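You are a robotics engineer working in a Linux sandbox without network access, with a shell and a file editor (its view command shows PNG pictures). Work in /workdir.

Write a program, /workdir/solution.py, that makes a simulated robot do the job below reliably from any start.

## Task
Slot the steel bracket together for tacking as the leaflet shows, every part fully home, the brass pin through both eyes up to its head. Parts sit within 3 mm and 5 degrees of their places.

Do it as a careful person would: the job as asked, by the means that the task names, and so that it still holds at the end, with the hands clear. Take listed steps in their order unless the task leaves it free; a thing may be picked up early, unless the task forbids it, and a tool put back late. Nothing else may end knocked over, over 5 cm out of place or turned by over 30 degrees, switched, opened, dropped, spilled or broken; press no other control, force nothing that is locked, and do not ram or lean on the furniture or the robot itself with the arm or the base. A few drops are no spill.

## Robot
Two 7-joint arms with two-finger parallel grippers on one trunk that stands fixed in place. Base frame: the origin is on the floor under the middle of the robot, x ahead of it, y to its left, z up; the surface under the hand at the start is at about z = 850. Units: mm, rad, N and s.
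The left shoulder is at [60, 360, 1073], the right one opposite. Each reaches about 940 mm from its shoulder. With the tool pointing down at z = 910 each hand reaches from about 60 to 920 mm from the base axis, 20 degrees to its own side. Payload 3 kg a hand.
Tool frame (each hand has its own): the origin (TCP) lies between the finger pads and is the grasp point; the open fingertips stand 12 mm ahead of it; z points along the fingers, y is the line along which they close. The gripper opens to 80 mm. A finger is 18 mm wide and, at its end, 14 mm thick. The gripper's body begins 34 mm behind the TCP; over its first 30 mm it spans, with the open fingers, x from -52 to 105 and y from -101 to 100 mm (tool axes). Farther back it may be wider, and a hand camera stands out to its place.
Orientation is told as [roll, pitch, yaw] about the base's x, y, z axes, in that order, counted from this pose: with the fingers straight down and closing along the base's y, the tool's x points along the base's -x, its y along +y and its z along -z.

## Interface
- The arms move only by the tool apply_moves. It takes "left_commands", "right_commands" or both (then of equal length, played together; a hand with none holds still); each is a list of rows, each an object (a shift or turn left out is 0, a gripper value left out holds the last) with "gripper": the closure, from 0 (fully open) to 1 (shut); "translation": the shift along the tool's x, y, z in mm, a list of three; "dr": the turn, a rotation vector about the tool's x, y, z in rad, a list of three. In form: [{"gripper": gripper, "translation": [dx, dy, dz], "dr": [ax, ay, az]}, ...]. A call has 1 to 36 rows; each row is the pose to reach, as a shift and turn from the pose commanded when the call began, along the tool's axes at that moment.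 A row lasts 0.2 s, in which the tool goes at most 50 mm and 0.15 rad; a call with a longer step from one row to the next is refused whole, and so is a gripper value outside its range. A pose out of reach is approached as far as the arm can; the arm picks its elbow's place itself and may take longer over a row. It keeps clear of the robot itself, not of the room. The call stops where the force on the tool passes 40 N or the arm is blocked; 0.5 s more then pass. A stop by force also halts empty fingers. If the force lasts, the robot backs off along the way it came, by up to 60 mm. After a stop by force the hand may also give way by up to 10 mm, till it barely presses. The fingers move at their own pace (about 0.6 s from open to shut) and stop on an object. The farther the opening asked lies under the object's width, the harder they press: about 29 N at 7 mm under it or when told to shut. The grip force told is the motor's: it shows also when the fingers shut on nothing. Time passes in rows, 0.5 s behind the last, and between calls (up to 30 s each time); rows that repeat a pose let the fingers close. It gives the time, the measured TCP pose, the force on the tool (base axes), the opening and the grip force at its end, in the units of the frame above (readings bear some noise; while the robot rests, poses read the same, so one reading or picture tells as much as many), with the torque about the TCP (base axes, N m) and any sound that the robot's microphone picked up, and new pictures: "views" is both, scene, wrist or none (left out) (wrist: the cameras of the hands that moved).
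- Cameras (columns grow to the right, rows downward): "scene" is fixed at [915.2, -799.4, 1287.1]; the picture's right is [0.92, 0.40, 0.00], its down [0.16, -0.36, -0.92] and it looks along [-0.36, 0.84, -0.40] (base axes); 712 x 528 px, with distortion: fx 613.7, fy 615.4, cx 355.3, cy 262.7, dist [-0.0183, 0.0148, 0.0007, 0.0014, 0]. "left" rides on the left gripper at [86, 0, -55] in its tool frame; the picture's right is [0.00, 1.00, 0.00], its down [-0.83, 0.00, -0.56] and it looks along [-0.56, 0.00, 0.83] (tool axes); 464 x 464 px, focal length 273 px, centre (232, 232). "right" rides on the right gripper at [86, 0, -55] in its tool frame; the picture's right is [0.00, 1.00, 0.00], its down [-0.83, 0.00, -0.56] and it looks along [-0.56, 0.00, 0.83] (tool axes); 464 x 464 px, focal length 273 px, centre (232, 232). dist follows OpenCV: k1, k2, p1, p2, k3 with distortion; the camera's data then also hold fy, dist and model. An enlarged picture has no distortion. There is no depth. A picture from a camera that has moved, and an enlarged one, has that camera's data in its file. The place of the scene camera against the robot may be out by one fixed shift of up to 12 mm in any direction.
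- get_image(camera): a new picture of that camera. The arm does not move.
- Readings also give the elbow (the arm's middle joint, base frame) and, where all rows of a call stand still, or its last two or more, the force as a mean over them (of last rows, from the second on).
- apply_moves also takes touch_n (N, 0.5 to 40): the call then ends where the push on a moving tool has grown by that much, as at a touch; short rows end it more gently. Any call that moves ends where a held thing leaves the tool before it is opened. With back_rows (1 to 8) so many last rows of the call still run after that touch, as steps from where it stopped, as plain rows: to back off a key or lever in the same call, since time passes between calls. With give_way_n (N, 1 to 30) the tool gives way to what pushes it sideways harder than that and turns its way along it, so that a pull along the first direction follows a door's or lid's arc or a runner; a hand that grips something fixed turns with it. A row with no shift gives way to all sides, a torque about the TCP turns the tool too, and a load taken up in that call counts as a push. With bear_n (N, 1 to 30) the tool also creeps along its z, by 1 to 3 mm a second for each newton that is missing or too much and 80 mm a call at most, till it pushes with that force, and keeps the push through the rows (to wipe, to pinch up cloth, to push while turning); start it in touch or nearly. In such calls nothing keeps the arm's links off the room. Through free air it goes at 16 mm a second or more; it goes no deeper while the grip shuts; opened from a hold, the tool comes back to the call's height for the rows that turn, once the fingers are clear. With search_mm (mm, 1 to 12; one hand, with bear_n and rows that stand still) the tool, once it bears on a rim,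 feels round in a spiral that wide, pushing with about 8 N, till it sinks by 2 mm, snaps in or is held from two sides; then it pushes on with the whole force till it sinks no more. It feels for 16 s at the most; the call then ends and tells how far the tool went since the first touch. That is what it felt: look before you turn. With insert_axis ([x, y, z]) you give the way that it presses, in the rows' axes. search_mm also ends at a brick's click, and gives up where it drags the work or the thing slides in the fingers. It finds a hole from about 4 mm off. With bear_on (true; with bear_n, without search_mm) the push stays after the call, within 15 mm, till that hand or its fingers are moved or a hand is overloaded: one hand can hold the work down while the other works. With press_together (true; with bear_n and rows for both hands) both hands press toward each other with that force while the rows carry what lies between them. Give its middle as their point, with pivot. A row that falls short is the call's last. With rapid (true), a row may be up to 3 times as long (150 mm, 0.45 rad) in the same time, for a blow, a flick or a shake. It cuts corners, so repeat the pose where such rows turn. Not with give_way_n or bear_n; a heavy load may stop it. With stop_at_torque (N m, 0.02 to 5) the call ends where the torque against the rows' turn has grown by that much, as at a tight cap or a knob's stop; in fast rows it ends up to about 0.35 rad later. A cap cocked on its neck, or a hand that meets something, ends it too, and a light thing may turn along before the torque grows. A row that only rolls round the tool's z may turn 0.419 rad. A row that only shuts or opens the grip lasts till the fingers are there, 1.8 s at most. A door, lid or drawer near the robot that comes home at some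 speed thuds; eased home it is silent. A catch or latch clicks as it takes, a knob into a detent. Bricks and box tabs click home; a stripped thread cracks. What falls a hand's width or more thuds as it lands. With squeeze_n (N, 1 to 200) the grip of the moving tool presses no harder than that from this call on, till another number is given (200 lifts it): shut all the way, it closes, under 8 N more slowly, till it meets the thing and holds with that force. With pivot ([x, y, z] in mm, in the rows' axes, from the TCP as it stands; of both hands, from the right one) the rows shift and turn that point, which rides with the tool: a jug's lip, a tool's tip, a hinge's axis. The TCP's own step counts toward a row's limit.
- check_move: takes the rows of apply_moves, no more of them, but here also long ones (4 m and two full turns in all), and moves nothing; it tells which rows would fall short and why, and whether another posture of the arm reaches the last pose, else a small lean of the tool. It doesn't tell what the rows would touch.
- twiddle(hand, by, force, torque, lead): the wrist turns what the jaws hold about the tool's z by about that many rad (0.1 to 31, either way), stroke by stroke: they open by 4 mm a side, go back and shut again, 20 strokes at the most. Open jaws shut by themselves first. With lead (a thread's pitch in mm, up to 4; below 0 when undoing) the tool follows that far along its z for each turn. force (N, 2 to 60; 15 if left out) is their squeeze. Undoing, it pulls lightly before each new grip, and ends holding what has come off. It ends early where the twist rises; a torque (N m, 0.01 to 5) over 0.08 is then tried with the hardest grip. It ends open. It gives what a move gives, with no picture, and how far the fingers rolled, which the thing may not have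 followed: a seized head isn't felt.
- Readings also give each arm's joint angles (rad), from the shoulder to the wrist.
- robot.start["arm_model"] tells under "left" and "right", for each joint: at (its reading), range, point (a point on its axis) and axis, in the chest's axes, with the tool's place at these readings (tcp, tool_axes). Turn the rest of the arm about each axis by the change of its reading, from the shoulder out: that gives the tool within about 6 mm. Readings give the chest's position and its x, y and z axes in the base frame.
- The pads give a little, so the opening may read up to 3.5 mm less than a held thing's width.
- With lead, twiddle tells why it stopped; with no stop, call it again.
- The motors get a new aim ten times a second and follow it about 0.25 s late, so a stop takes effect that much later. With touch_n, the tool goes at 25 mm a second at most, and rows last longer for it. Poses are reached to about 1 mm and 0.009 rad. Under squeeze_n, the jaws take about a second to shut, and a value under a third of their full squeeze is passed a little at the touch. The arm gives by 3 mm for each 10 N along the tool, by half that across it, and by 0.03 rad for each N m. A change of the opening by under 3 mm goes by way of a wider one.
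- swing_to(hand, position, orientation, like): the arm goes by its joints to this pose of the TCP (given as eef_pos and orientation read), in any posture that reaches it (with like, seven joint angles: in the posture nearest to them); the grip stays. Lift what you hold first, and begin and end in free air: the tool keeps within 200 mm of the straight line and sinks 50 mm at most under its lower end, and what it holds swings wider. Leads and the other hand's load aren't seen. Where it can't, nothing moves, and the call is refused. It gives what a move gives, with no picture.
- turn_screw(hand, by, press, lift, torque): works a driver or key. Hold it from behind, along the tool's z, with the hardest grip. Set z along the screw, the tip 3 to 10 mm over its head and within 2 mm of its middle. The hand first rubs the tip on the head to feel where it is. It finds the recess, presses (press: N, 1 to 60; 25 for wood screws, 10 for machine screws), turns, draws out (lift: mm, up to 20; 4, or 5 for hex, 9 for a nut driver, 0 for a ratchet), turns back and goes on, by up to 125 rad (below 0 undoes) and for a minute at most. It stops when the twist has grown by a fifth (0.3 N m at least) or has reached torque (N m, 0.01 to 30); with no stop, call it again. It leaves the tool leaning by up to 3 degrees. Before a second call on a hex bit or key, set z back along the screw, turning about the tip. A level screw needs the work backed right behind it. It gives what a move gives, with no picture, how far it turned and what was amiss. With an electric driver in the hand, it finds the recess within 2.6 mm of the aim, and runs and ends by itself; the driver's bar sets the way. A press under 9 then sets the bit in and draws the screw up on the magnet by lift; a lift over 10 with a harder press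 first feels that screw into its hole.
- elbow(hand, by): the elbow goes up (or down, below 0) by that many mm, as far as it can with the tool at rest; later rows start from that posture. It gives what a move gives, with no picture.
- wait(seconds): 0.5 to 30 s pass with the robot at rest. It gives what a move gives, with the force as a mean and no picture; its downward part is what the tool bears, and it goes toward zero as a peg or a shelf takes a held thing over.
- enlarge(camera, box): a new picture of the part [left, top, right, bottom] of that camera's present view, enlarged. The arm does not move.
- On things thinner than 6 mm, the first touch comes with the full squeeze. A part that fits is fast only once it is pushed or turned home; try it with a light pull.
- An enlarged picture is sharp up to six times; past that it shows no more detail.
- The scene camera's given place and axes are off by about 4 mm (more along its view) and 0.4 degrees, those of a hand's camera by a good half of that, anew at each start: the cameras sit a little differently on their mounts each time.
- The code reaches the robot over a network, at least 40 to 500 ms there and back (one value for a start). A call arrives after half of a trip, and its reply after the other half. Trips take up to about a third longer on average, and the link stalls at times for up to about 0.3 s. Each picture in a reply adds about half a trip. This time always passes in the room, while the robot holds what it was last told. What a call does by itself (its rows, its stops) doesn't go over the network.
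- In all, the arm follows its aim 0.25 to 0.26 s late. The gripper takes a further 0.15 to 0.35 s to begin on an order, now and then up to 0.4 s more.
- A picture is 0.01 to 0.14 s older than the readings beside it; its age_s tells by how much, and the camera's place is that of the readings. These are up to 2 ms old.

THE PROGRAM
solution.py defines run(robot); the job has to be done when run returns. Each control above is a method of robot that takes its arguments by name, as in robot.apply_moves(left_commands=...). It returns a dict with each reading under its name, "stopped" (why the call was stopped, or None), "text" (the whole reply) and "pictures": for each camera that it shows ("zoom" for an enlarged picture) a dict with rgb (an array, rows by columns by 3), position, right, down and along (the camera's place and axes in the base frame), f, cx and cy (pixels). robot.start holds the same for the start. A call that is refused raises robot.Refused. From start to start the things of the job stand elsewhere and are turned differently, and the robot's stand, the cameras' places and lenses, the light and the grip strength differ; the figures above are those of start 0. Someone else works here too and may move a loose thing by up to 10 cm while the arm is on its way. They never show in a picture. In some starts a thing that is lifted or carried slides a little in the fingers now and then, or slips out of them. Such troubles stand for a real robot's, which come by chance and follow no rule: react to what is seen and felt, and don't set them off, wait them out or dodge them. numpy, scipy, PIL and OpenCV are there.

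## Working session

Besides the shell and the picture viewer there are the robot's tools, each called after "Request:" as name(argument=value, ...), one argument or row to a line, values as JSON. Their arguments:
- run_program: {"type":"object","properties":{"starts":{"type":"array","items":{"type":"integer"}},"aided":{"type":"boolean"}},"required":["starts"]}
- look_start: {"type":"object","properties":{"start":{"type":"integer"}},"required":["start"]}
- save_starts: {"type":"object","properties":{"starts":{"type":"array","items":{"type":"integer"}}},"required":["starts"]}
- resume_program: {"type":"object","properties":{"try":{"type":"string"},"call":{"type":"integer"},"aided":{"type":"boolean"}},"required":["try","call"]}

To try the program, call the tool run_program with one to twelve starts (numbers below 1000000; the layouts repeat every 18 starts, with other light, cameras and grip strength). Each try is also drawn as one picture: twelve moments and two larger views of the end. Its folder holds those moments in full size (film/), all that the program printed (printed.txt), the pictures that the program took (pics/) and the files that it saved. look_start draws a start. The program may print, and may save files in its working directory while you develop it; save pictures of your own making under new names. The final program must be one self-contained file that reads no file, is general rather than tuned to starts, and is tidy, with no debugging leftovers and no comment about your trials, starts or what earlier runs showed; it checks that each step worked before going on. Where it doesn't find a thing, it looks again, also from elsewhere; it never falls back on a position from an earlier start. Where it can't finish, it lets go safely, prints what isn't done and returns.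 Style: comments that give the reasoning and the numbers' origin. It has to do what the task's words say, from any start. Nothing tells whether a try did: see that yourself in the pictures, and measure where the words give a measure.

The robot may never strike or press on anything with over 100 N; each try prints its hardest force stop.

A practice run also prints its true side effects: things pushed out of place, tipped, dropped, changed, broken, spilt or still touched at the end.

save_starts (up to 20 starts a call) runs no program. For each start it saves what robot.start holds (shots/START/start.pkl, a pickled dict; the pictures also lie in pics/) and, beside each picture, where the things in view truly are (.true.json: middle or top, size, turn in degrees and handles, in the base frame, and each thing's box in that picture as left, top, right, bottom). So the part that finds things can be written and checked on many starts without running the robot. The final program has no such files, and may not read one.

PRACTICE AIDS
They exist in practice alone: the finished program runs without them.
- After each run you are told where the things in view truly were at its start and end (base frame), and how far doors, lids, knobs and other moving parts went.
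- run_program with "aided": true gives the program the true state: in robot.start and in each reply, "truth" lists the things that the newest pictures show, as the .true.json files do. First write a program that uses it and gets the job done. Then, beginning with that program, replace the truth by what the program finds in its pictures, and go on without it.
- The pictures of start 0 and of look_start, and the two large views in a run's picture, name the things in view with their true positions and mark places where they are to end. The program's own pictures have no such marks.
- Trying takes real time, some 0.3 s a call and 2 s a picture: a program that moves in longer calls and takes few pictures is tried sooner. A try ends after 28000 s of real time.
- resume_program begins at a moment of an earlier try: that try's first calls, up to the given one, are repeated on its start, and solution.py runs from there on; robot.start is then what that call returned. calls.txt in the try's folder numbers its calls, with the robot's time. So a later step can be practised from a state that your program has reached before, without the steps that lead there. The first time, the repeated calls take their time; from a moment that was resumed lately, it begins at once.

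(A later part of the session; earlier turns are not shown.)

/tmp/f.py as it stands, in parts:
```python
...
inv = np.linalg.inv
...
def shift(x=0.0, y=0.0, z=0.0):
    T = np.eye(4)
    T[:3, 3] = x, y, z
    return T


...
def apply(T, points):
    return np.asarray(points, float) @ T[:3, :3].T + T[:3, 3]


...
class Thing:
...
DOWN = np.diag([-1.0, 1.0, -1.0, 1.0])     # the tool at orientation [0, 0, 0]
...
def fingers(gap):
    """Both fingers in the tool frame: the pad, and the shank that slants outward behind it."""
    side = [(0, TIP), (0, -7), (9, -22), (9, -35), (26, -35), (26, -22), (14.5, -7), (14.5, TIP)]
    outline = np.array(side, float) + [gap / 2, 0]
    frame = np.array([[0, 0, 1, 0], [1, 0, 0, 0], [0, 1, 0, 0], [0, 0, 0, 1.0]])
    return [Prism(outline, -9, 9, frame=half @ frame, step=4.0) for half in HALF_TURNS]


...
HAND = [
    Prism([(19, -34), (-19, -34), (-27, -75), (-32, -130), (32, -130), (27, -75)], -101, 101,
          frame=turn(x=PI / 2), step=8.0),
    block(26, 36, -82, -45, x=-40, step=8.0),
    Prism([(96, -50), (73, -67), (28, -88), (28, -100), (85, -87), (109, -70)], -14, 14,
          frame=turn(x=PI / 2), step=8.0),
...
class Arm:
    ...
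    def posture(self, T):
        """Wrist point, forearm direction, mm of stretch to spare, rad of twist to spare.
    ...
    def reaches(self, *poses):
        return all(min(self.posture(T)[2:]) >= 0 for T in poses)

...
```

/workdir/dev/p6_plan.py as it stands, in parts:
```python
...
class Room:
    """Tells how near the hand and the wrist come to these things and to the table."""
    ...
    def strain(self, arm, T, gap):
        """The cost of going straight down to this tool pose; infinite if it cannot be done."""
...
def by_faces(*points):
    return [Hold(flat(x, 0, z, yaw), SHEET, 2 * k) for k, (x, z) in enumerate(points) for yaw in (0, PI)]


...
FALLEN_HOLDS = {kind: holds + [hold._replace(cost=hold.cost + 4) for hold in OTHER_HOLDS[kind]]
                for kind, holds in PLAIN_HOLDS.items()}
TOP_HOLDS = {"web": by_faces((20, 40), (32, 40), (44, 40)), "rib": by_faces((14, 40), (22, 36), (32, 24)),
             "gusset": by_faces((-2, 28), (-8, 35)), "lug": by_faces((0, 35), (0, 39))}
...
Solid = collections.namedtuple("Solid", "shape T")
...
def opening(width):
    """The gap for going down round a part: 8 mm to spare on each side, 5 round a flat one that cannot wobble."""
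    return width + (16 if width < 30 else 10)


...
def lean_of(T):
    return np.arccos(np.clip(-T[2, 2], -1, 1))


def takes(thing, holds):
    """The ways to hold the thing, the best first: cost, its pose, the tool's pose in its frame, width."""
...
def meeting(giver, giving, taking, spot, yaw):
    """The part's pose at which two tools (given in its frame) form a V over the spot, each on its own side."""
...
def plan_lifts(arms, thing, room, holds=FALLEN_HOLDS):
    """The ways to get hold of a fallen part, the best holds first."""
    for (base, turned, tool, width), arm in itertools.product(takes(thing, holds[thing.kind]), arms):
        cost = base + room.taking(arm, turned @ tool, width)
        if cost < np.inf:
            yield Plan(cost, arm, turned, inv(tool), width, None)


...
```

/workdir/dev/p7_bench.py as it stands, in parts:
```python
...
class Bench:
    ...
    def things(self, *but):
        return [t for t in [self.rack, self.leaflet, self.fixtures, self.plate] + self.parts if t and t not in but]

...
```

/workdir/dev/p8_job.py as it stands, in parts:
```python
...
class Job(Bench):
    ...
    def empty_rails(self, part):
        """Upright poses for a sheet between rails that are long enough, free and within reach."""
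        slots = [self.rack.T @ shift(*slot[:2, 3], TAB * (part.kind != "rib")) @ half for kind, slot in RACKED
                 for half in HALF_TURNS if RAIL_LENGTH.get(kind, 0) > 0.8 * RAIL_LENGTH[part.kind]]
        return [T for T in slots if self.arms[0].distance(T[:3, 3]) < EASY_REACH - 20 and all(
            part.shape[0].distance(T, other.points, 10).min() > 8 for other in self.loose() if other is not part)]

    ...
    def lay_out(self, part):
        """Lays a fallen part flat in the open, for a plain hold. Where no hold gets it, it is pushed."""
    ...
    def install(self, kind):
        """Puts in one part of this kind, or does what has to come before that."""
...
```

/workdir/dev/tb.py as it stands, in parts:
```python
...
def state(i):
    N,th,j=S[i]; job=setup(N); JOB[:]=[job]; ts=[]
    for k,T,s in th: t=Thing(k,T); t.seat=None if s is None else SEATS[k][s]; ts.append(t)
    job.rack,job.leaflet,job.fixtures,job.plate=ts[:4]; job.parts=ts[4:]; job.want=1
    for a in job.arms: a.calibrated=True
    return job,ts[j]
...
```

```bash
cd /workdir/dev; cat > k6.py <<'E'
from tb import *
job,_=state(38); g,t=job.arms
for kind,pts in (('lug',[(0,35),(0,39),(0,42),(10,38)]),('gusset',[(-2,28),(-8,35),(-11,40),(8,26)])):
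  for k,h in enumerate(FALLEN_HOLDS[kind]):
    if h.swing or k%64 not in(0,10,15): continue
    giving=h.frame@DOWN; out=[]
    for pt in pts:
        best=(-99,0)
        for cost,turned,tool,w in takes(Thing(kind,np.eye(4)),by_faces(pt))[::3]:
            taking=turned@tool; T=meeting(g,giving,taking,np.array([540,0,1032.]),0)
            if not(g.reaches(T@giving) and t.reaches(T@taking)): continue
            other=Room([Solid(fingers(opening(h.width))+fingers(h.width)+HAND,T@giving)])
            best=max(best,(round(float(other(t,T@taking,22)),1),round(float(lean_of(taking)),2)))
        out.append(best)
    print(kind,k//64,k%64,h.frame[:3,3].round(1),out,flush=True)
E
time python3 k6.py
```

```text
lug 0 0 [ 0.  4. 11.] [(-0.2, 0.87), (-0.2, 0.87), (-0.2, 0.87), (3.3, 0.7)]
lug 0 10 [ 0.  10.5 11. ] [(-0.2, 0.87), (-0.2, 0.87), (-0.2, 0.87), (3.3, 0.7)]
lug 0 15 [ 0.  11.5 11. ] [(-0.2, 0.87), (-0.2, 0.87), (-0.2, 0.87), (3.3, 0.7)]
lug 1 0 [ 0.  4. 22.] [(-6.7, 0.7), (-4.3, 0.87), (-1.3, 0.87), (1.2, 0.7)]
lug 1 10 [ 0.  10.5 22. ] [(-6.7, 0.7), (-3.7, 0.87), (-0.7, 0.87), (1.8, 0.7)]
lug 1 15 [ 0.  11.5 22. ] [(-6.7, 0.7), (-3.6, 0.87), (-0.6, 0.87), (1.9, 0.7)]
lug 2 0 [0. 4. 1.] [(-0.2, 0.87), (-0.2, 0.87), (-0.2, 0.87), (3.3, 0.7)]
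lug 2 10 [ 0.  10.5  1. ] [(-0.2, 0.87), (-0.2, 0.87), (-0.2, 0.87), (3.3, 0.7)]
lug 2 15 [ 0.  11.5  1. ] [(-0.2, 0.87), (-0.2, 0.87), (-0.2, 0.87), (3.3, 0.7)]
lug 3 0 [ 0.   4.  18.2] [(-14.7, 0.87), (-14.7, 0.87), (-14.7, 0.87), (-8.0, 0.79)]
lug 3 10 [ 0.  10.5 18.2] [(-14.2, 0.87), (-14.2, 0.87), (-14.2, 0.87), (-7.4, 0.79)]
lug 3 15 [ 0.  11.5 18.2] [(-14.1, 0.87), (-14.1, 0.87), (-14.1, 0.87), (-7.3, 0.79)]
lug 4 0 [-1.2  4.  18.2] [(-4.3, 0.61), (-1.0, 0.61), (-2.0, 0.7), (-5.3, 0.7)]
lug 4 10 [-1.2 10.5 18.2] [(-4.3, 0.61), (-1.6, 0.61), (-3.3, 0.61), (-6.5, 0.7)]
lug 4 15 [-1.2 11.5 18.2] [(-4.3, 0.61), (-1.6, 0.61), (-3.3, 0.61), (-7.0, 0.7)]
gusset 0 0 [1. 4. 9.] [(-3.7, 0.7), (2.3, 0.7), (5.3, 0.7), (-6.5, 0.52)]
gusset 0 10 [ 1.  10.5  9. ] [(-3.7, 0.7), (2.3, 0.7), (5.3, 0.7), (-6.5, 0.52)]
gusset 0 15 [ 1.  11.5  9. ] [(-3.7, 0.7), (2.3, 0.7), (5.3, 0.7), (-6.5, 0.52)]
gusset 1 0 [ 1.  4. 18.] [(-4.8, 0.7), (2.2, 0.7), (5.3, 0.7), (-5.2, 0.52)]
gusset 1 10 [ 1.  10.5 18. ] [(-4.2, 0.7), (2.3, 0.7), (5.3, 0.7), (-6.5, 0.52)]
gusset 1 15 [ 1.  11.5 18. ] [(-4.1, 0.7), (2.3, 0.7), (5.3, 0.7), (-5.7, 0.52)]
gusset 2 0 [1. 4. 0.] [(-3.7, 0.7), (2.3, 0.7), (5.3, 0.7), (-6.5, 0.52)]
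gusset 2 10 [ 1.  10.5  0. ] [(-3.7, 0.7), (2.3, 0.7), (5.3, 0.7), (-6.5, 0.52)]
gusset 2 15 [ 1.  11.5  0. ] [(-3.7, 0.7), (2.3, 0.7), (5.3, 0.7), (-6.0, 0.52)]
gusset 3 0 [-7.   4.  18.2] [(-9.8, 0.87), (-15.7, 0.87), (-18.7, 0.87), (-1.7, 0.87)]
gusset 3 10 [-7.  10.5 18.2] [(-9.2, 0.87), (-15.1, 0.87), (-18.1, 0.87), (-1.7, 0.87)]
gusset 3 15 [-7.  11.5 18.2] [(-9.1, 0.87), (-15.1, 0.87), (-18.0, 0.87), (-1.7, 0.87)]
gusset 4 0 [-13.    4.   18.2] [(-3.8, 0.87), (-9.8, 0.87), (-12.7, 0.87), (3.0, 0.79)]
gusset 4 10 [-13.   10.5  18.2] [(-3.2, 0.87), (-9.2, 0.87), (-12.2, 0.87), (3.6, 0.79)]
gusset 4 15 [-13.   11.5  18.2] [(-3.1, 0.87), (-9.1, 0.87), (-12.1, 0.87), (3.6, 0.79)]
gusset 5 0 [-2.1  4.  12. ] [(-7.3, 0.44), (-7.9, 0.44), (-6.6, 0.44), (-4.7, 0.44)]
gusset 5 10 [-2.1 10.5 12. ] [(-7.8, 0.44), (-7.0, 0.44), (-6.8, 0.44), (-6.5, 0.44)]
gusset 5 15 [-2.1 11.5 12. ] [(-7.3, 0.44), (-7.3, 0.44), (-6.4, 0.44), (-7.0, 0.44)]
gusset 6 0 [-6.3  4.  16.3] [(-7.6, 0.44), (-7.7, 0.44), (-7.2, 0.44), (-6.3, 0.44)]
gusset 6 10 [-6.3 10.5 16.3] [(-7.6, 0.44), (-7.7, 0.44), (-6.4, 0.44), (-6.8, 0.44)]
gusset 6 15 [-6.3 11.5 16.3] [(-7.6, 0.44), (-8.2, 0.44), (-7.2, 0.44), (-6.8, 0.44)]
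real	0m6.880s
user	0m6.957s
sys	0m0.096s
```

```bash
cd /workdir/dev; sed -i 's/k%64 not in(0,10,15)/k%64 not in(26,27,28)/' k6.py; python3 k6.py; cat > k5.py <<'E'
from tb import *
for i in (38,58):
    job,part=state(i); t0=time.time(); job.install('lug'); job.lay_out(part); print(job.rack.place)
    room=Room(job.things(part)); goals=job.empty_rails(part); spot=apply(job.rack.T,[0,-120,170])
    print(len(goals),[round(min(99,room.strain(job.arms[1],g@shift(z=35)@DOWN,16))) for g in goals])
    for first in itertools.islice(plan_lifts(job.arms,part,room),4):
        giving=inv(first.grip); g,t=job.arms
        for cost,turned,tool,w in takes(Thing('lug',np.eye(4)),TOP_HOLDS['lug'])[:2]:
            taking=turned@tool; T=meeting(g,giving,taking,spot,0)
            other=Room([Solid(fingers(50)+fingers(40)+HAND,T@giving)])
            print(np.array(g.posture(T@giving)[2:]),np.array(t.posture(T@taking)[2:]),other(t,T@taking,22),room(g,T@giving,40),room(t,T@taking,6))
E
python3 k5.py
```

```text
lug 0 26 [ 0.  10.5 11. ] [(5.0, 0.0), (9.0, 0.0), (12.0, 0.0), (9.5, 0.79)]
lug 0 27 [-0.  12.6 16.1] [(10.0, 0.09), (11.5, 0.87), (13.4, 0.87), (6.4, 0.79)]
lug 0 28 [ 0.  12.6  5.9] [(-11.2, 0.61), (-7.8, 0.0), (-4.8, 0.0), (-6.1, 0.52)]
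lug 1 26 [ 0.  10.5 22. ] [(-4.7, 0.79), (-2.0, 0.0), (1.0, 0.0), (0.5, 0.7)]
lug 1 27 [-0.  12.6 27.1] [(3.5, 0.09), (7.5, 0.09), (10.0, 0.09), (1.1, 0.17)]
lug 1 28 [ 0.  12.6 16.9] [(-17.1, 0.52), (-14.1, 0.52), (-13.4, 0.61), (-11.7, 0.44)]
lug 2 26 [ 0.  10.5  1. ] [(15.0, 0.0), (19.0, 0.0), (20.0, 0.09), (17.0, 0.79)]
lug 2 27 [-0.  12.6  6.1] [(15.3, 0.87), (18.0, 0.79), (20.0, 0.79), (13.4, 0.79)]
lug 2 28 [ 0.  12.6 -4.1] [(-3.6, 0.17), (-2.6, 0.79), (-1.7, 0.79), (-2.4, 0.7)]
lug 3 26 [ 0.  10.5 18.2] [(-14.2, 0.87), (-14.2, 0.87), (-14.2, 0.87), (-7.4, 0.79)]
lug 3 27 [-5.1 12.6 18.2] [(-6.2, 0.87), (-6.5, 0.87), (-6.9, 0.87), (-5.6, 0.7)]
lug 3 28 [ 5.1 12.6 18.2] [(-6.2, 0.87), (-6.5, 0.87), (-6.9, 0.87), (-5.3, 0.79)]
lug 4 26 [-1.2 10.5 18.2] [(-1.5, 0.44), (-1.9, 0.44), (-3.2, 0.44), (1.1, 0.44)]
lug 4 27 [-5.4 12.6 21. ] [(0.2, 0.87), (-1.9, 0.87), (-4.2, 0.87), (5.1, 0.7)]
lug 4 28 [ 3.  12.6 15.4] [(-15.4, 0.7), (-13.4, 0.7), (-11.9, 0.7), (-13.2, 0.44)]
gusset 0 26 [ 1.  10.5  9. ] [(-0.0, 0.0), (7.5, 0.7), (11.3, 0.7), (-0.4, 0.79)]
gusset 0 27 [ 1.  12.6 14.1] [(8.5, 0.17), (6.4, 0.7), (7.3, 0.7), (4.1, 0.26)]
gusset 0 28 [ 1.  12.6  3.9] [(-14.3, 0.61), (-8.5, 0.44), (-3.3, 0.44), (-13.4, 0.52)]
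gusset 1 26 [ 1.  10.5 18. ] [(-5.3, 0.7), (0.6, 0.7), (5.5, 0.7), (-6.3, 0.61)]
gusset 1 27 [ 1.  12.6 23.1] [(0.4, 0.7), (2.3, 0.17), (2.0, 0.7), (-0.4, 0.52)]
gusset 1 28 [ 1.  12.6 12.9] [(-17.3, 0.44), (-10.8, 0.44), (-7.4, 0.44), (-16.9, 0.35)]
gusset 2 26 [ 1.  10.5  0. ] [(9.0, 0.0), (14.4, 0.7), (19.2, 0.09), (7.1, 0.79)]
gusset 2 27 [ 1.  12.6  5.1] [(12.2, 0.7), (12.1, 0.7), (13.7, 0.26), (7.9, 0.61)]
gusset 2 28 [ 1.  12.6 -5.1] [(-7.8, 0.0), (-2.4, 0.7), (-1.7, 0.7), (-7.8, 0.61)]
gusset 3 26 [-7.  10.5 18.2] [(-9.2, 0.87), (-15.1, 0.87), (-16.7, 0.7), (0.8, 0.87)]
gusset 3 27 [-12.1  12.6  18.2] [(-9.3, 0.7), (-6.5, 0.7), (-6.5, 0.7), (-19.2, 0.7)]
gusset 3 28 [-1.9 12.6 18.2] [(-2.7, 0.79), (-6.5, 0.79), (-6.9, 0.79), (4.3, 0.79)]
gusset 4 26 [-13.   10.5  18.2] [(-3.2, 0.87), (-9.2, 0.87), (-12.2, 0.87), (3.6, 0.79)]
gusset 4 27 [-18.1  12.6  18.2] [(-15.3, 0.7), (-9.3, 0.7), (-7.2, 0.7), (-15.3, 0.87)]
gusset 4 28 [-7.9 12.6 18.2] [(0.7, 0.79), (-6.1, 0.79), (-6.3, 0.79), (5.1, 0.52)]
gusset 5 26 [-2.1 10.5 12. ] [(-2.9, 0.17), (3.8, 0.17), (8.1, 0.0), (-7.5, 0.44)]
gusset 5 27 [-5.6 12.6 15.6] [(-0.2, 0.7), (1.5, 0.17), (4.2, 0.26), (-6.0, 0.7)]
gusset 5 28 [ 1.4 12.6  8.4] [(-13.7, 0.44), (-11.3, 0.44), (-7.4, 0.17), (-20.5, 0.7)]
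gusset 6 26 [-6.3 10.5 16.3] [(-5.5, 0.17), (-1.1, 0.17), (3.2, 0.17), (-7.5, 0.44)]
gusset 6 27 [-9.8 12.6 19.9] [(-2.9, 0.44), (-0.5, 0.7), (0.1, 0.17), (-6.9, 0.44)]
gusset 6 28 [-2.8 12.6 12.7] [(-19.2, 0.44), (-12.6, 0.44), (-10.1, 0.44), (-21.7, 0.7)]
[641.046  81.769 862.   ]
14 [0, 1, 0, 2, 0, 99, 0, 99, 0, 1, 0, 1, 0, 2]
[146.642   0.533] [162.569   0.045] -22.490497834344982 20.0 20.0
[146.642   0.533] [162.569   2.113] -22.490497834345092 20.0 20.0
[146.642   0.533] [162.569   2.113] -22.490497834345092 20.0 20.0
[146.642   0.533] [162.569   0.045] -22.490497834344982 20.0 20.0
[146.642   0.533] [162.594   0.043] -22.490497834344982 20.0 20.0
[146.642   0.533] [162.594   2.116] -22.490497834345092 20.0 20.0
[146.642   0.533] [162.594   2.116] -22.490497834345092 20.0 20.0
[146.642   0.533] [162.594   0.043] -22.490497834344982 20.0 20.0
[552.723  -4.064 862.   ]
18 [0, 0, 0, 0, 0, 0, 0, 1, 0, 1, 0, 0, 0, 0, 0, 0, 0, 1]
[99.07   0.638] [85.757  0.157] -22.490497834344982 20.0 20.0
[99.07   0.638] [85.757  2.002] -22.490497834345035 20.0 20.0
[99.07   0.638] [85.757  2.002] -22.490497834345035 20.0 20.0
[99.07   0.638] [85.757  0.157] -22.490497834345014 20.0 20.0
[99.07   0.638] [85.782  0.154] -22.490497834344936 20.0 20.0
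[99.07   0.638] [85.782  2.004] -22.490497834345035 20.0 20.0
[99.07   0.638] [85.782  2.004] -22.490497834345035 20.0 20.0
[99.07   0.638] [85.782  0.154] -22.490497834345014 20.0 20.0
```

```bash
cd /workdir/dev; ls; wc -l p*.py
```

```text
a1.py
a10.py
a11.py
a12.py
a2.py
a3.py
a4.py
a5.py
a6.py
a7.py
a8.py
a9.py
aid.py
all.sh
b1.py
b10.py
b11.py
b2.py
b3.py
b4.py
b5.py
b6.py
b7.py
b8.py
b9.py
bak22
bak23
bak28
base0.py
c1.py
c2.py
c3.py
c4.py
c5.py
c6.py
c7.py
c8.py
c9.py
cfg.py
dbg.py
e1.py
e10.py
e2.py
e3.py
e4.py
e5.py
e6.py
e7.py
e8.py
e9.py
ed.py
exp1.py
exp2.py
f1.py
f2.py
f3.py
fall0.pkl
fall1.pkl
final.py
fit0.py
fit6.pkl
found.pkl
g1.py
g2.py
g3.py
gen.py
h1.py
h2.py
h3.py
h4.py
h5.py
h6.py
inj.py
k1.py
k2.py
k3.py
k4.py
k5.py
k6.py
lug145.pkl
m2.py
m3.py
m4.py
m5.py
m6.pkl
mk.sh
mock.py
mont.py
p1_geom.py
p2_models.py
p3_vision.py
p4_find.py
p5_arm.py
p6_plan.py
p7_bench.py
p8_job.py
pins.pkl
real.py
rec.py
s145.pkl
sheet.py
states.pkl
strays.pkl
surv.pkl
tb.py
tb.sh
tv.py
x1.py
x2.py
x3.py
   207 p1_geom.py
   133 p2_models.py
   248 p3_vision.py
   226 p4_find.py
   249 p5_arm.py
   331 p6_plan.py
   414 p7_bench.py
   615 p8_job.py
  2423 total
```

```bash
cd /workdir/dev; cat p6_plan.py
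```

```text
# ---------------------------------------------------------------------------
# Planning: which arm takes a part, and how.
# ---------------------------------------------------------------------------
ROOMY = 20.0        # more room than this is not measured


@functools.lru_cache(maxsize=None)
def hand_points(gap):
    return np.vstack([prism.edges[:, :3] for prism in fingers(gap) + HAND])


class Room:
    """Tells how near the hand and the wrist come to these things and to the table."""

    def __init__(self, things, table=True):
        self.floor = TABLE_Z if table else -np.inf
        self.solids = [(prism, thing.T, apply(thing.T, prism.edges[:, :3]))
                       for thing in things for prism in thing.shape]
        self.low = np.reshape([edges.min(0) for _, _, edges in self.solids], (-1, 3))
        self.high = np.reshape([edges.max(0) for _, _, edges in self.solids], (-1, 3))
        self.known = {}

    def __call__(self, arm, T, gap):
        wrist, forearm = arm.posture(T)[:2]
        # The wrist and the forearm are taken as balls of 62 mm radius.
        balls = np.vstack([wrist - np.outer([0, 60, 120, 180], forearm), apply(T, [0, 0, -207])])
        pieces = [(apply(T, piece.edges[:, :3]), 0, piece) for piece in fingers(round(gap)) + HAND]
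        room = ROOMY
        for points, radius, piece in pieces + [(balls, 62, None)]:
            columns = points.T.copy()
            low, high = columns.min(1) - radius, columns.max(1) + radius
            room = min(room, low[2] - self.floor)
            for k in np.flatnonzero(((self.low < high + room) & (self.high > low - room)).all(1)):
                prism, pose, edges = self.solids[k]
                room = min(room, prism.distance(pose, points, room + radius).min() - radius)
                if piece:
                    room = min(room, piece.distance(T, edges, room).min())
        return room

    def blinds(self, T):
        """Whether something stands between the hand's camera and its TCP."""
        eye = (T @ LENS)[:3, 3]
        return any(prism.hides(pose, eye, T[None, :3, 3])[0]
                   for (prism, pose, _), top in zip(self.solids, self.high[:, 2]) if top > T[2, 3])

    def strain(self, arm, T, gap):
        """The cost of going straight down to this tool pose; infinite if it cannot be done."""
        key = (arm.side, gap, (np.round(T, 2) + 0.0).tobytes())
            stretch, twist = np.min([arm.posture(raised(T, h))[2:] for h in (0, 80)], axis=0)
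            spare = self(arm, T, gap) if min(stretch, twist) >= 0 else 0
            if spare > 1:
                spare = min(spare, *(self(arm, raised(T, h), gap) for h in (15, 35, 60)))
            self.known[key] = np.inf if spare <= 1 else (
                12 * max(0, 1 / spare - 1 / 7) + 0.1 * max(0, 20 - stretch) + 6 * max(0, 0.3 - twist)
                + 20 * self.blinds(T))

    def taking(self, arm, T, width):
        """The cost of taking a part of this width at the tool pose: the jaws must also be free to shut."""
        cost = self.strain(arm, T, opening(width))
        if cost < np.inf and abs(T[2, 1]) > 0.1:
            cost = max(cost, self.strain(arm, just_before(T), opening(width)))
        return cost if cost < np.inf and self(arm, T, width) > 1 else np.inf


# A hold: the TCP's place in the part's frame with y along the jaws' closing line, the width
# between the pads, a cost that ranks the holds of one kind, and by how many degrees the hand
# may swing about the closing line.
Hold = collections.namedtuple("Hold", "frame width cost swing", defaults=[175])
HOLDS = {
    # The pads end 12 mm under the TCP and are flat up to 7 mm above it. The high holds are
    # for when a neighbour has fallen against the part.
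    "web": [Hold(shift(z=39), SHEET, 0), Hold(shift(z=50), SHEET, 60, 0)],
    "rib": [Hold(shift(z=38), SHEET, 0), Hold(shift(z=51), SHEET, 60, 0)],
    # No finger fits between a gusset and the webs, so it is held beyond their ends.
    "gusset": [Hold(flat(7, 0, 23, yaw), SHEET, 0) for yaw in (0, PI)],
    "lug": [Hold(shift(z=35), SHEET, 0), Hold(shift(z=43), SHEET, 60, 0)],
    # Off its middle, so that the fingertips pass between two ribs; higher if it lies on the table.
    "deck": [Hold(shift(x, 0, 7), 56, 0) for x in (-15, 15)]
    + [Hold(shift(x, 0, z), 56, 2 * z - 20 + abs(x) / 5) for x in (0, -15, 15) for z in (13.5, 15.5)],
    # A leaning hand needs a higher hold. Those beside the axis suit a boss on its side or its head,
    # and with the last ones the fingertips get at one that is almost out of reach.
    "boss": [Hold(shift(z=14), 24, 0), Hold(shift(z=17.5), 24, 3)]
    + [Hold(shift(x, 0, z), 24, 6) for x in (-5, 5) for z in (10.5, -3)]
    + [Hold(shift(x, 0, 10) @ turn(y=x / 12), 24, 30, 5) for x in (-10, 10)],
    # By the head, best with the point toward the camera.
    "pin": [Hold(flat(-12, 0, z, yaw), 20, cost + 2 * z) for yaw, cost in ((PI, 0), (0, 35)) for z in (2, 4.5)],
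}
PIN_BY_ITS_ENDS = [Hold(flat(13.5, 0, z, yaw), 67, z - 5) for z in (5, 7.5) for yaw in (-PI / 2, PI / 2)]
BOSS_BY_ITS_ENDS = [Hold(shift(z=3) @ turn(x=side * PI / 2) @ shift(z=5), 21, 3) for side in (-1, 1)]


def by_edges(closing, width, *points):
    """Holds on two edges of a lying sheet, closing at this angle to its z through each of the points.

    The fingertips, or their corners if the hand is pitched, go so deep beyond the sheet's middle
    plane; at 1.5 they stay as far above what it lies on.
    """
    return [Hold(shift(x, 0, z) @ turn(y=closing) @ turn(x=face * PI / 2) @ turn(z=flip) @ shift(z=-depth)
                 @ turn(y=pitch) @ shift(-9 * np.sign(pitch), 0, TIP), width, cost + 2 * k + 40 * abs(pitch), 0)
            for k, (x, z) in enumerate(points) for face in (-1, 1) for flip in (0, PI)
            for depth, cost in ((8, 4), (4, 6), (1.5, 10), (0.5, 12))
            for pitch in (0, -0.3, 0.3, -0.6, 0.6) if depth > 1 or not pitch]


def by_faces(*points):
    return [Hold(flat(x, 0, z, yaw), SHEET, 2 * k) for k, (x, z) in enumerate(points) for yaw in (0, PI)]


# A sheet that has fallen is taken as it lies or stands, and passed on to be held along its top. The
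# plain holds leave room for that; after the others it may have to be laid down and taken anew.
PLAIN_HOLDS = {"web": by_edges(0, 50, (0, 25)), "rib": by_edges(0, 50, (0, 25)), "deck": HOLDS["deck"],
               "gusset": by_edges(PI / 2, 40, (1, 9)), "lug": by_edges(PI / 2, 40, (0, 11))}
# In the slanting holds, one pad meets the corners opposite the gusset's slope or the lug's rounding.
OTHER_HOLDS = {
    "web": by_edges(0, 65, (TAB_X, 25), (12, 25), (32, 25)) + by_edges(0, 50, (42, 25))
    + by_faces((20, 40), (20, 10), (48, 38), (48, 12)),
    "rib": by_edges(0, 50, (8, 25), (18, 25), (26, 25)) + by_faces((0, 38), (0, 12), (38, 12), (22, 38)),
    "gusset": by_edges(PI / 2, 40, (1, 18), (1, 0)) + by_edges(0, 51.5, (-7, 18.25), (-13, 18.25))
    + by_edges(0.793, 40.8, (-2.1, 12), (-6.3, 16.3)) + by_faces((-8, 32), (-8, 6), (10, 8)),
    "lug": by_edges(PI / 2, 40, (0, 22), (0, 1)) + by_edges(0, 51.5, (0, 18.25)) + by_edges(0.58, 51, (-1.2, 18.2))
    + by_faces((0, 34), (0, 4), (10, 14)),
    "deck": [Hold(shift(x, 0, z), 56, z + 6) for x in (-30, 30) for z in (7, 13.5, 15.5)],
}
FALLEN_HOLDS = {kind: holds + [hold._replace(cost=hold.cost + 4) for hold in OTHER_HOLDS[kind]]
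                for kind, holds in PLAIN_HOLDS.items()}
TOP_HOLDS = {"web": by_faces((20, 40), (32, 40), (44, 40)), "rib": by_faces((14, 40), (22, 36), (32, 24)),
             "gusset": by_faces((-2, 28), (-8, 35)), "lug": by_faces((0, 35), (0, 39))}
Plan = collections.namedtuple("Plan", "cost arm turned grip width goal")
Solid = collections.namedtuple("Solid", "shape T")
STEEPEST = 0.9      # at a greater lean the hand's back would be on the table
APART = 3.0         # the least room between the two hands when they pass a part


def opening(width):
    """The gap for going down round a part: 8 mm to spare on each side, 5 round a flat one that cannot wobble."""
    return width + (16 if width < 30 else 10)


def just_before(T):
    """Where the fingers begin their last 12 mm to T. If the jaws' line slopes, that is not straight above."""
    return shift(*12 * unit(UP - T[2, 1] * T[:3, 1])) @ T


def lean_of(T):
    return np.arccos(np.clip(-T[2, 2], -1, 1))


def takes(thing, holds):
    """The ways to hold the thing, the best first: cost, its pose, the tool's pose in its frame, width."""
    found = []
    for hold, symmetry in itertools.product(holds, SYMMETRIES[thing.kind]):
        turned = thing.T @ symmetry
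        for pitch in np.radians(np.arange(-hold.swing, hold.swing + 1, 5)):
            tool = hold.frame @ turn(y=pitch) @ DOWN
            T = turned @ tool
            # A boss would roll from between sloping jaws, and no part may reach up to the palm.
            if (lean_of(T) < STEEPEST and (thing.kind != "boss" or abs(T[2, 1]) < 0.13)
                    and (hold.width > SHEET or HAND[0].distance(tool, thing.edges, 3).min() > 2)):
                found.append((hold.cost + 15 * lean_of(T), turned, tool, hold.width))
    return sorted(found, key=lambda take: take[0])


def plan_transfer(arms, thing, goals, obstacles, holds=None):
    """The easiest way to bring the thing to one of the goals (poses), or None."""
    room, best = Room(obstacles), Plan(np.inf, *[None] * 5)
    for base, turned, tool, width in takes(thing, holds or HOLDS[thing.kind]):
        if base >= best.cost:
            break
        for arm in arms:
            take = turned @ tool
            cost = base + 0.5 * (not arm.calibrated) + room.taking(arm, take, width)
            for goal in goals if cost < best.cost else []:
                put = goal @ tool
                if lean_of(put) < STEEPEST:
                    total = cost + 5 * lean_of(put) + 0.5 * abs(arm.coordinates(put)[3] - arm.coordinates(take)[3])
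                    if total < best.cost:
                        total += room.strain(arm, put, width + 10)
                    if total < best.cost:
                        best = Plan(total, arm, turned, inv(tool), width, goal)
    return best if best.arm else None


def meeting(giver, giving, taking, spot, yaw):
    """The part's pose at which two tools (given in its frame) form a V over the spot, each on its own side."""
    across, down = unit(giving[:3, 2] - taking[:3, 2]), unit(giving[:3, 2] + taking[:3, 2])
    onward = level(yaw - np.sign(giver.shoulder[1]) * PI / 2)
    R = np.eye(4)
    R[:3, :3] = np.c_[onward, -UP, np.cross(onward, -UP)] @ np.c_[across, down, np.cross(across, down)].T
    return shift(*spot) @ R @ shift(*-giving[:3, 3])


def plan_lifts(arms, thing, room, holds=FALLEN_HOLDS):
    """The ways to get hold of a fallen part, the best holds first."""
    for (base, turned, tool, width), arm in itertools.product(takes(thing, holds[thing.kind]), arms):
        cost = base + room.taking(arm, turned @ tool, width)
        if cost < np.inf:
            yield Plan(cost, arm, turned, inv(tool), width, None)


def levelled(part):
    """The flat part's pose after the least turn about its middle that makes it level."""
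    normal = (part.T @ part.shape[0].frame)[:3, 2]
    axis = unit(np.cross(normal, UP)) * np.copysign(1, normal[2])
    return shift(*part.middle) @ turn(*axis * np.arccos(min(abs(normal[2]), 1))) @ shift(*-part.middle) @ part.T


def pushing_poses(part, ahead):
    """Poses of the shut hand just behind a lying part and square to its edge, from which a push
    in this direction passes through the part's middle, so that it slides without turning."""
    prism = part.shape[0]
    normal = (part.T @ prism.frame)[:3, 2]
    rim, outward = apply(part.T, prism.edges[:, :3]) - part.middle, prism.edges[:, 9:12] @ part.T[:3, :3].T
    rim -= np.outer(rim @ normal, normal)
    # The fingertips hold without slipping up to 0.6 rad off the edge's normal.
    facing = np.flatnonzero((outward @ ahead < -np.cos(0.6)) & (np.abs(np.cross(rim, ahead)[:, 2]) < 7))
    if not len(facing):
        return
    k = facing[np.argmin(rim[facing] @ ahead)]
    back = unit(outward[k] * [1, 1, 0])
    contact = part.middle + ahead * (rim[k] @ back) / (ahead @ back) + rim[k, 2] * UP
    across = np.cross(UP, back)
    for quarter, lean in itertools.product(range(4), (0 * back, 0.3 * back, -0.3 * back, 0.2 * across, -0.2 * across)):
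        R = tool_down(0, 0, 0, np.arctan2(back[1], back[0]) + quarter * PI / 2, lean)
        tips = apply(R, hand_points(0))
        lowest = tips[:, 2].min()
        front = (tips[tips[:, 2] < lowest + 8] @ back).min()
        # They reach down to 1.8 mm above a sheet's underside, or farther where it overhangs.
        for depth in (1.2, 5):
            yield shift(*contact + (3 - front) * back - (lowest + depth) * UP) @ R


def plan_handover(arms, thing, goals, obstacles, spot):
    """How one hand takes a fallen sheet and passes it to the other over the spot, which brings it
    upright to one of the goals: a Plan for each hand, or None."""
    room = Room(obstacles)
    seconds = takes(Thing(thing.kind, np.eye(4)), TOP_HOLDS[thing.kind])
    for first in sorted(itertools.islice(plan_lifts(arms, thing, room), 30), key=lambda plan: plan.cost):
        giver, giving = first.arm, inv(first.grip)
        taker = next(arm for arm in arms if arm is not giver)
        for (cost, turned, tool, width), yaw in itertools.product(seconds, (0, 0.5, -0.5)):
            taking = turned @ tool
            # Each hand leans by half the angle between them.
            if not np.cos(2 * STEEPEST) < giving[:3, 2] @ taking[:3, 2] < 0.7:
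                continue
            T = meeting(giver, giving, taking, spot, yaw)
            poses = [[T @ pose @ shift(z=-back) for back in (0, 25, 90)] for pose in (giving, taking)]
            if not (giver.reaches(*poses[0]) and taker.reaches(*poses[1])):
                continue
            other = Room([Solid(fingers(opening(first.width)) + fingers(first.width) + HAND, poses[0][0])])
            if (all(other(taker, pose, opening(width)) > APART for pose in poses[1])
                    and min(room(giver, poses[0][0], first.width), room(taker, poses[1][0], width)) >= ROOMY):
                strain, goal = min(((room.strain(taker, goal @ tool, width + 10), goal) for goal in goals),
                                   key=lambda option: option[0])
                if strain < np.inf:
                    return first._replace(goal=T), Plan(cost + strain, taker, T @ turned, inv(tool), width, goal)
    return None


# ---------------------------------------------------------------------------
# The plate is often too far off for upright hands. It is too wide to grip, so it
# is slid: both fingertips rake it by an edge, or one hooks into a hole and tows it.
# On the table a point is a complex number, and a stance is a pair of them: a middle
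# and a unit turn.
# ---------------------------------------------------------------------------
EASY_REACH = 750.0      # from the shoulder; an upright hand gets to 765 at carrying height


def point_of(v):
    return v[0] + 1j * v[1]


def stance_of(T):
    return np.array([point_of(T[:2, 3]), np.exp(1j * heading(T))])


def pose_of(stance, z):
    return flat(stance[0].real, stance[0].imag, z, np.angle(stance[1]))


def placed(stances, points):
    """Where these points of a body lie, in each of its stances."""
    return stances[..., :1] + stances[..., 1:] * np.asarray(points)


def outside(stances, points, half=(100, 65)):
    """How far the points lie outside a rectangle (the plate) in these stances."""
    local = (points - stances[..., 0]) / stances[..., 1]
    x, y = np.abs(local.real) - half[0], np.abs(local.imag) - half[1]
    return np.hypot(np.maximum(x, 0), np.maximum(y, 0)) + np.minimum(np.maximum(x, y), 0)


PLATE_RIM = np.concatenate([np.linspace(point_of(a), point_of(b), 6, endpoint=False) for a, b in zip(
    rectangle(200, 130), np.roll(rectangle(200, 130), -1, 0))])


# The legs: the point that is drawn and its way, both in the plate's frame, and 1 for a hook.
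# A rake keeps the plate straight within a quarter radian of the edge's normal. A hook creeps
# out over some 200 mm, and would jackknife the plate if it pushed.
LEGS = np.array(
    [(edge, -edge / abs(edge) * length * np.exp(1j * off), 0)
     for edge in (100, -100, 65j, -65j) for length in (40, 90, 150) for off in (-0.25, 0, 0.25)]
    + [(hole, hole / abs(hole) * length * np.exp(1j * off), 1)
       for hole in (point_of(HOLE), -point_of(HOLE)) for length in (50, 100) for off in np.arange(-6, 7) * 0.3])


def towed(stances, legs, steps=6):
    """The plate's stances along a leg. Hooked, it trails like a cart on a shaft of 165 mm, as measured."""
    spin, track = stances[..., 1], []
    points, ways, hooks = legs[..., 0], legs[..., 1] * spin, legs[..., 2].real
    start = stances[..., 0] + spin * points
    for k in range(1, steps + 1):
        spin = spin * np.exp(1j * hooks * (ways / steps / (spin * points) * np.abs(points)).imag / 165)
        track.append(np.stack([start + ways * k / steps - spin * points, spin], -1))
    return np.stack(track, -2)


def towing_pose(plate, leg, off, lean, flip, roll):
    """The open hand's pose at the start of a leg, for the plate at this pose.

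    It leans against the way; off turns it from there, flip puts its camera on the upper side.
    """
    point, way, hooks = leg
    against = np.angle(-way if hooks else point) + off
    R = tool_down(0, 0, 0, against + flip, lean * level(against)) @ turn(x=roll)
    corners = apply(R, [[x, y, TIP] for x in (-9, 9) for y in (-47.25, 47.25)])
    lowest = corners[corners[:, 2] < corners[:, 2].min() + 0.1].mean(0)
    # A hook's tip slants, so it starts 2 mm short of the hole's middle; a rake starts 8 mm behind the edge.
    aside = -2 * level(against) if hooks else 8 * level(against) + (2.8 - SLAB) * UP
    return plate @ shift(point.real, point.imag) @ shift(*(aside - lowest)) @ R
```

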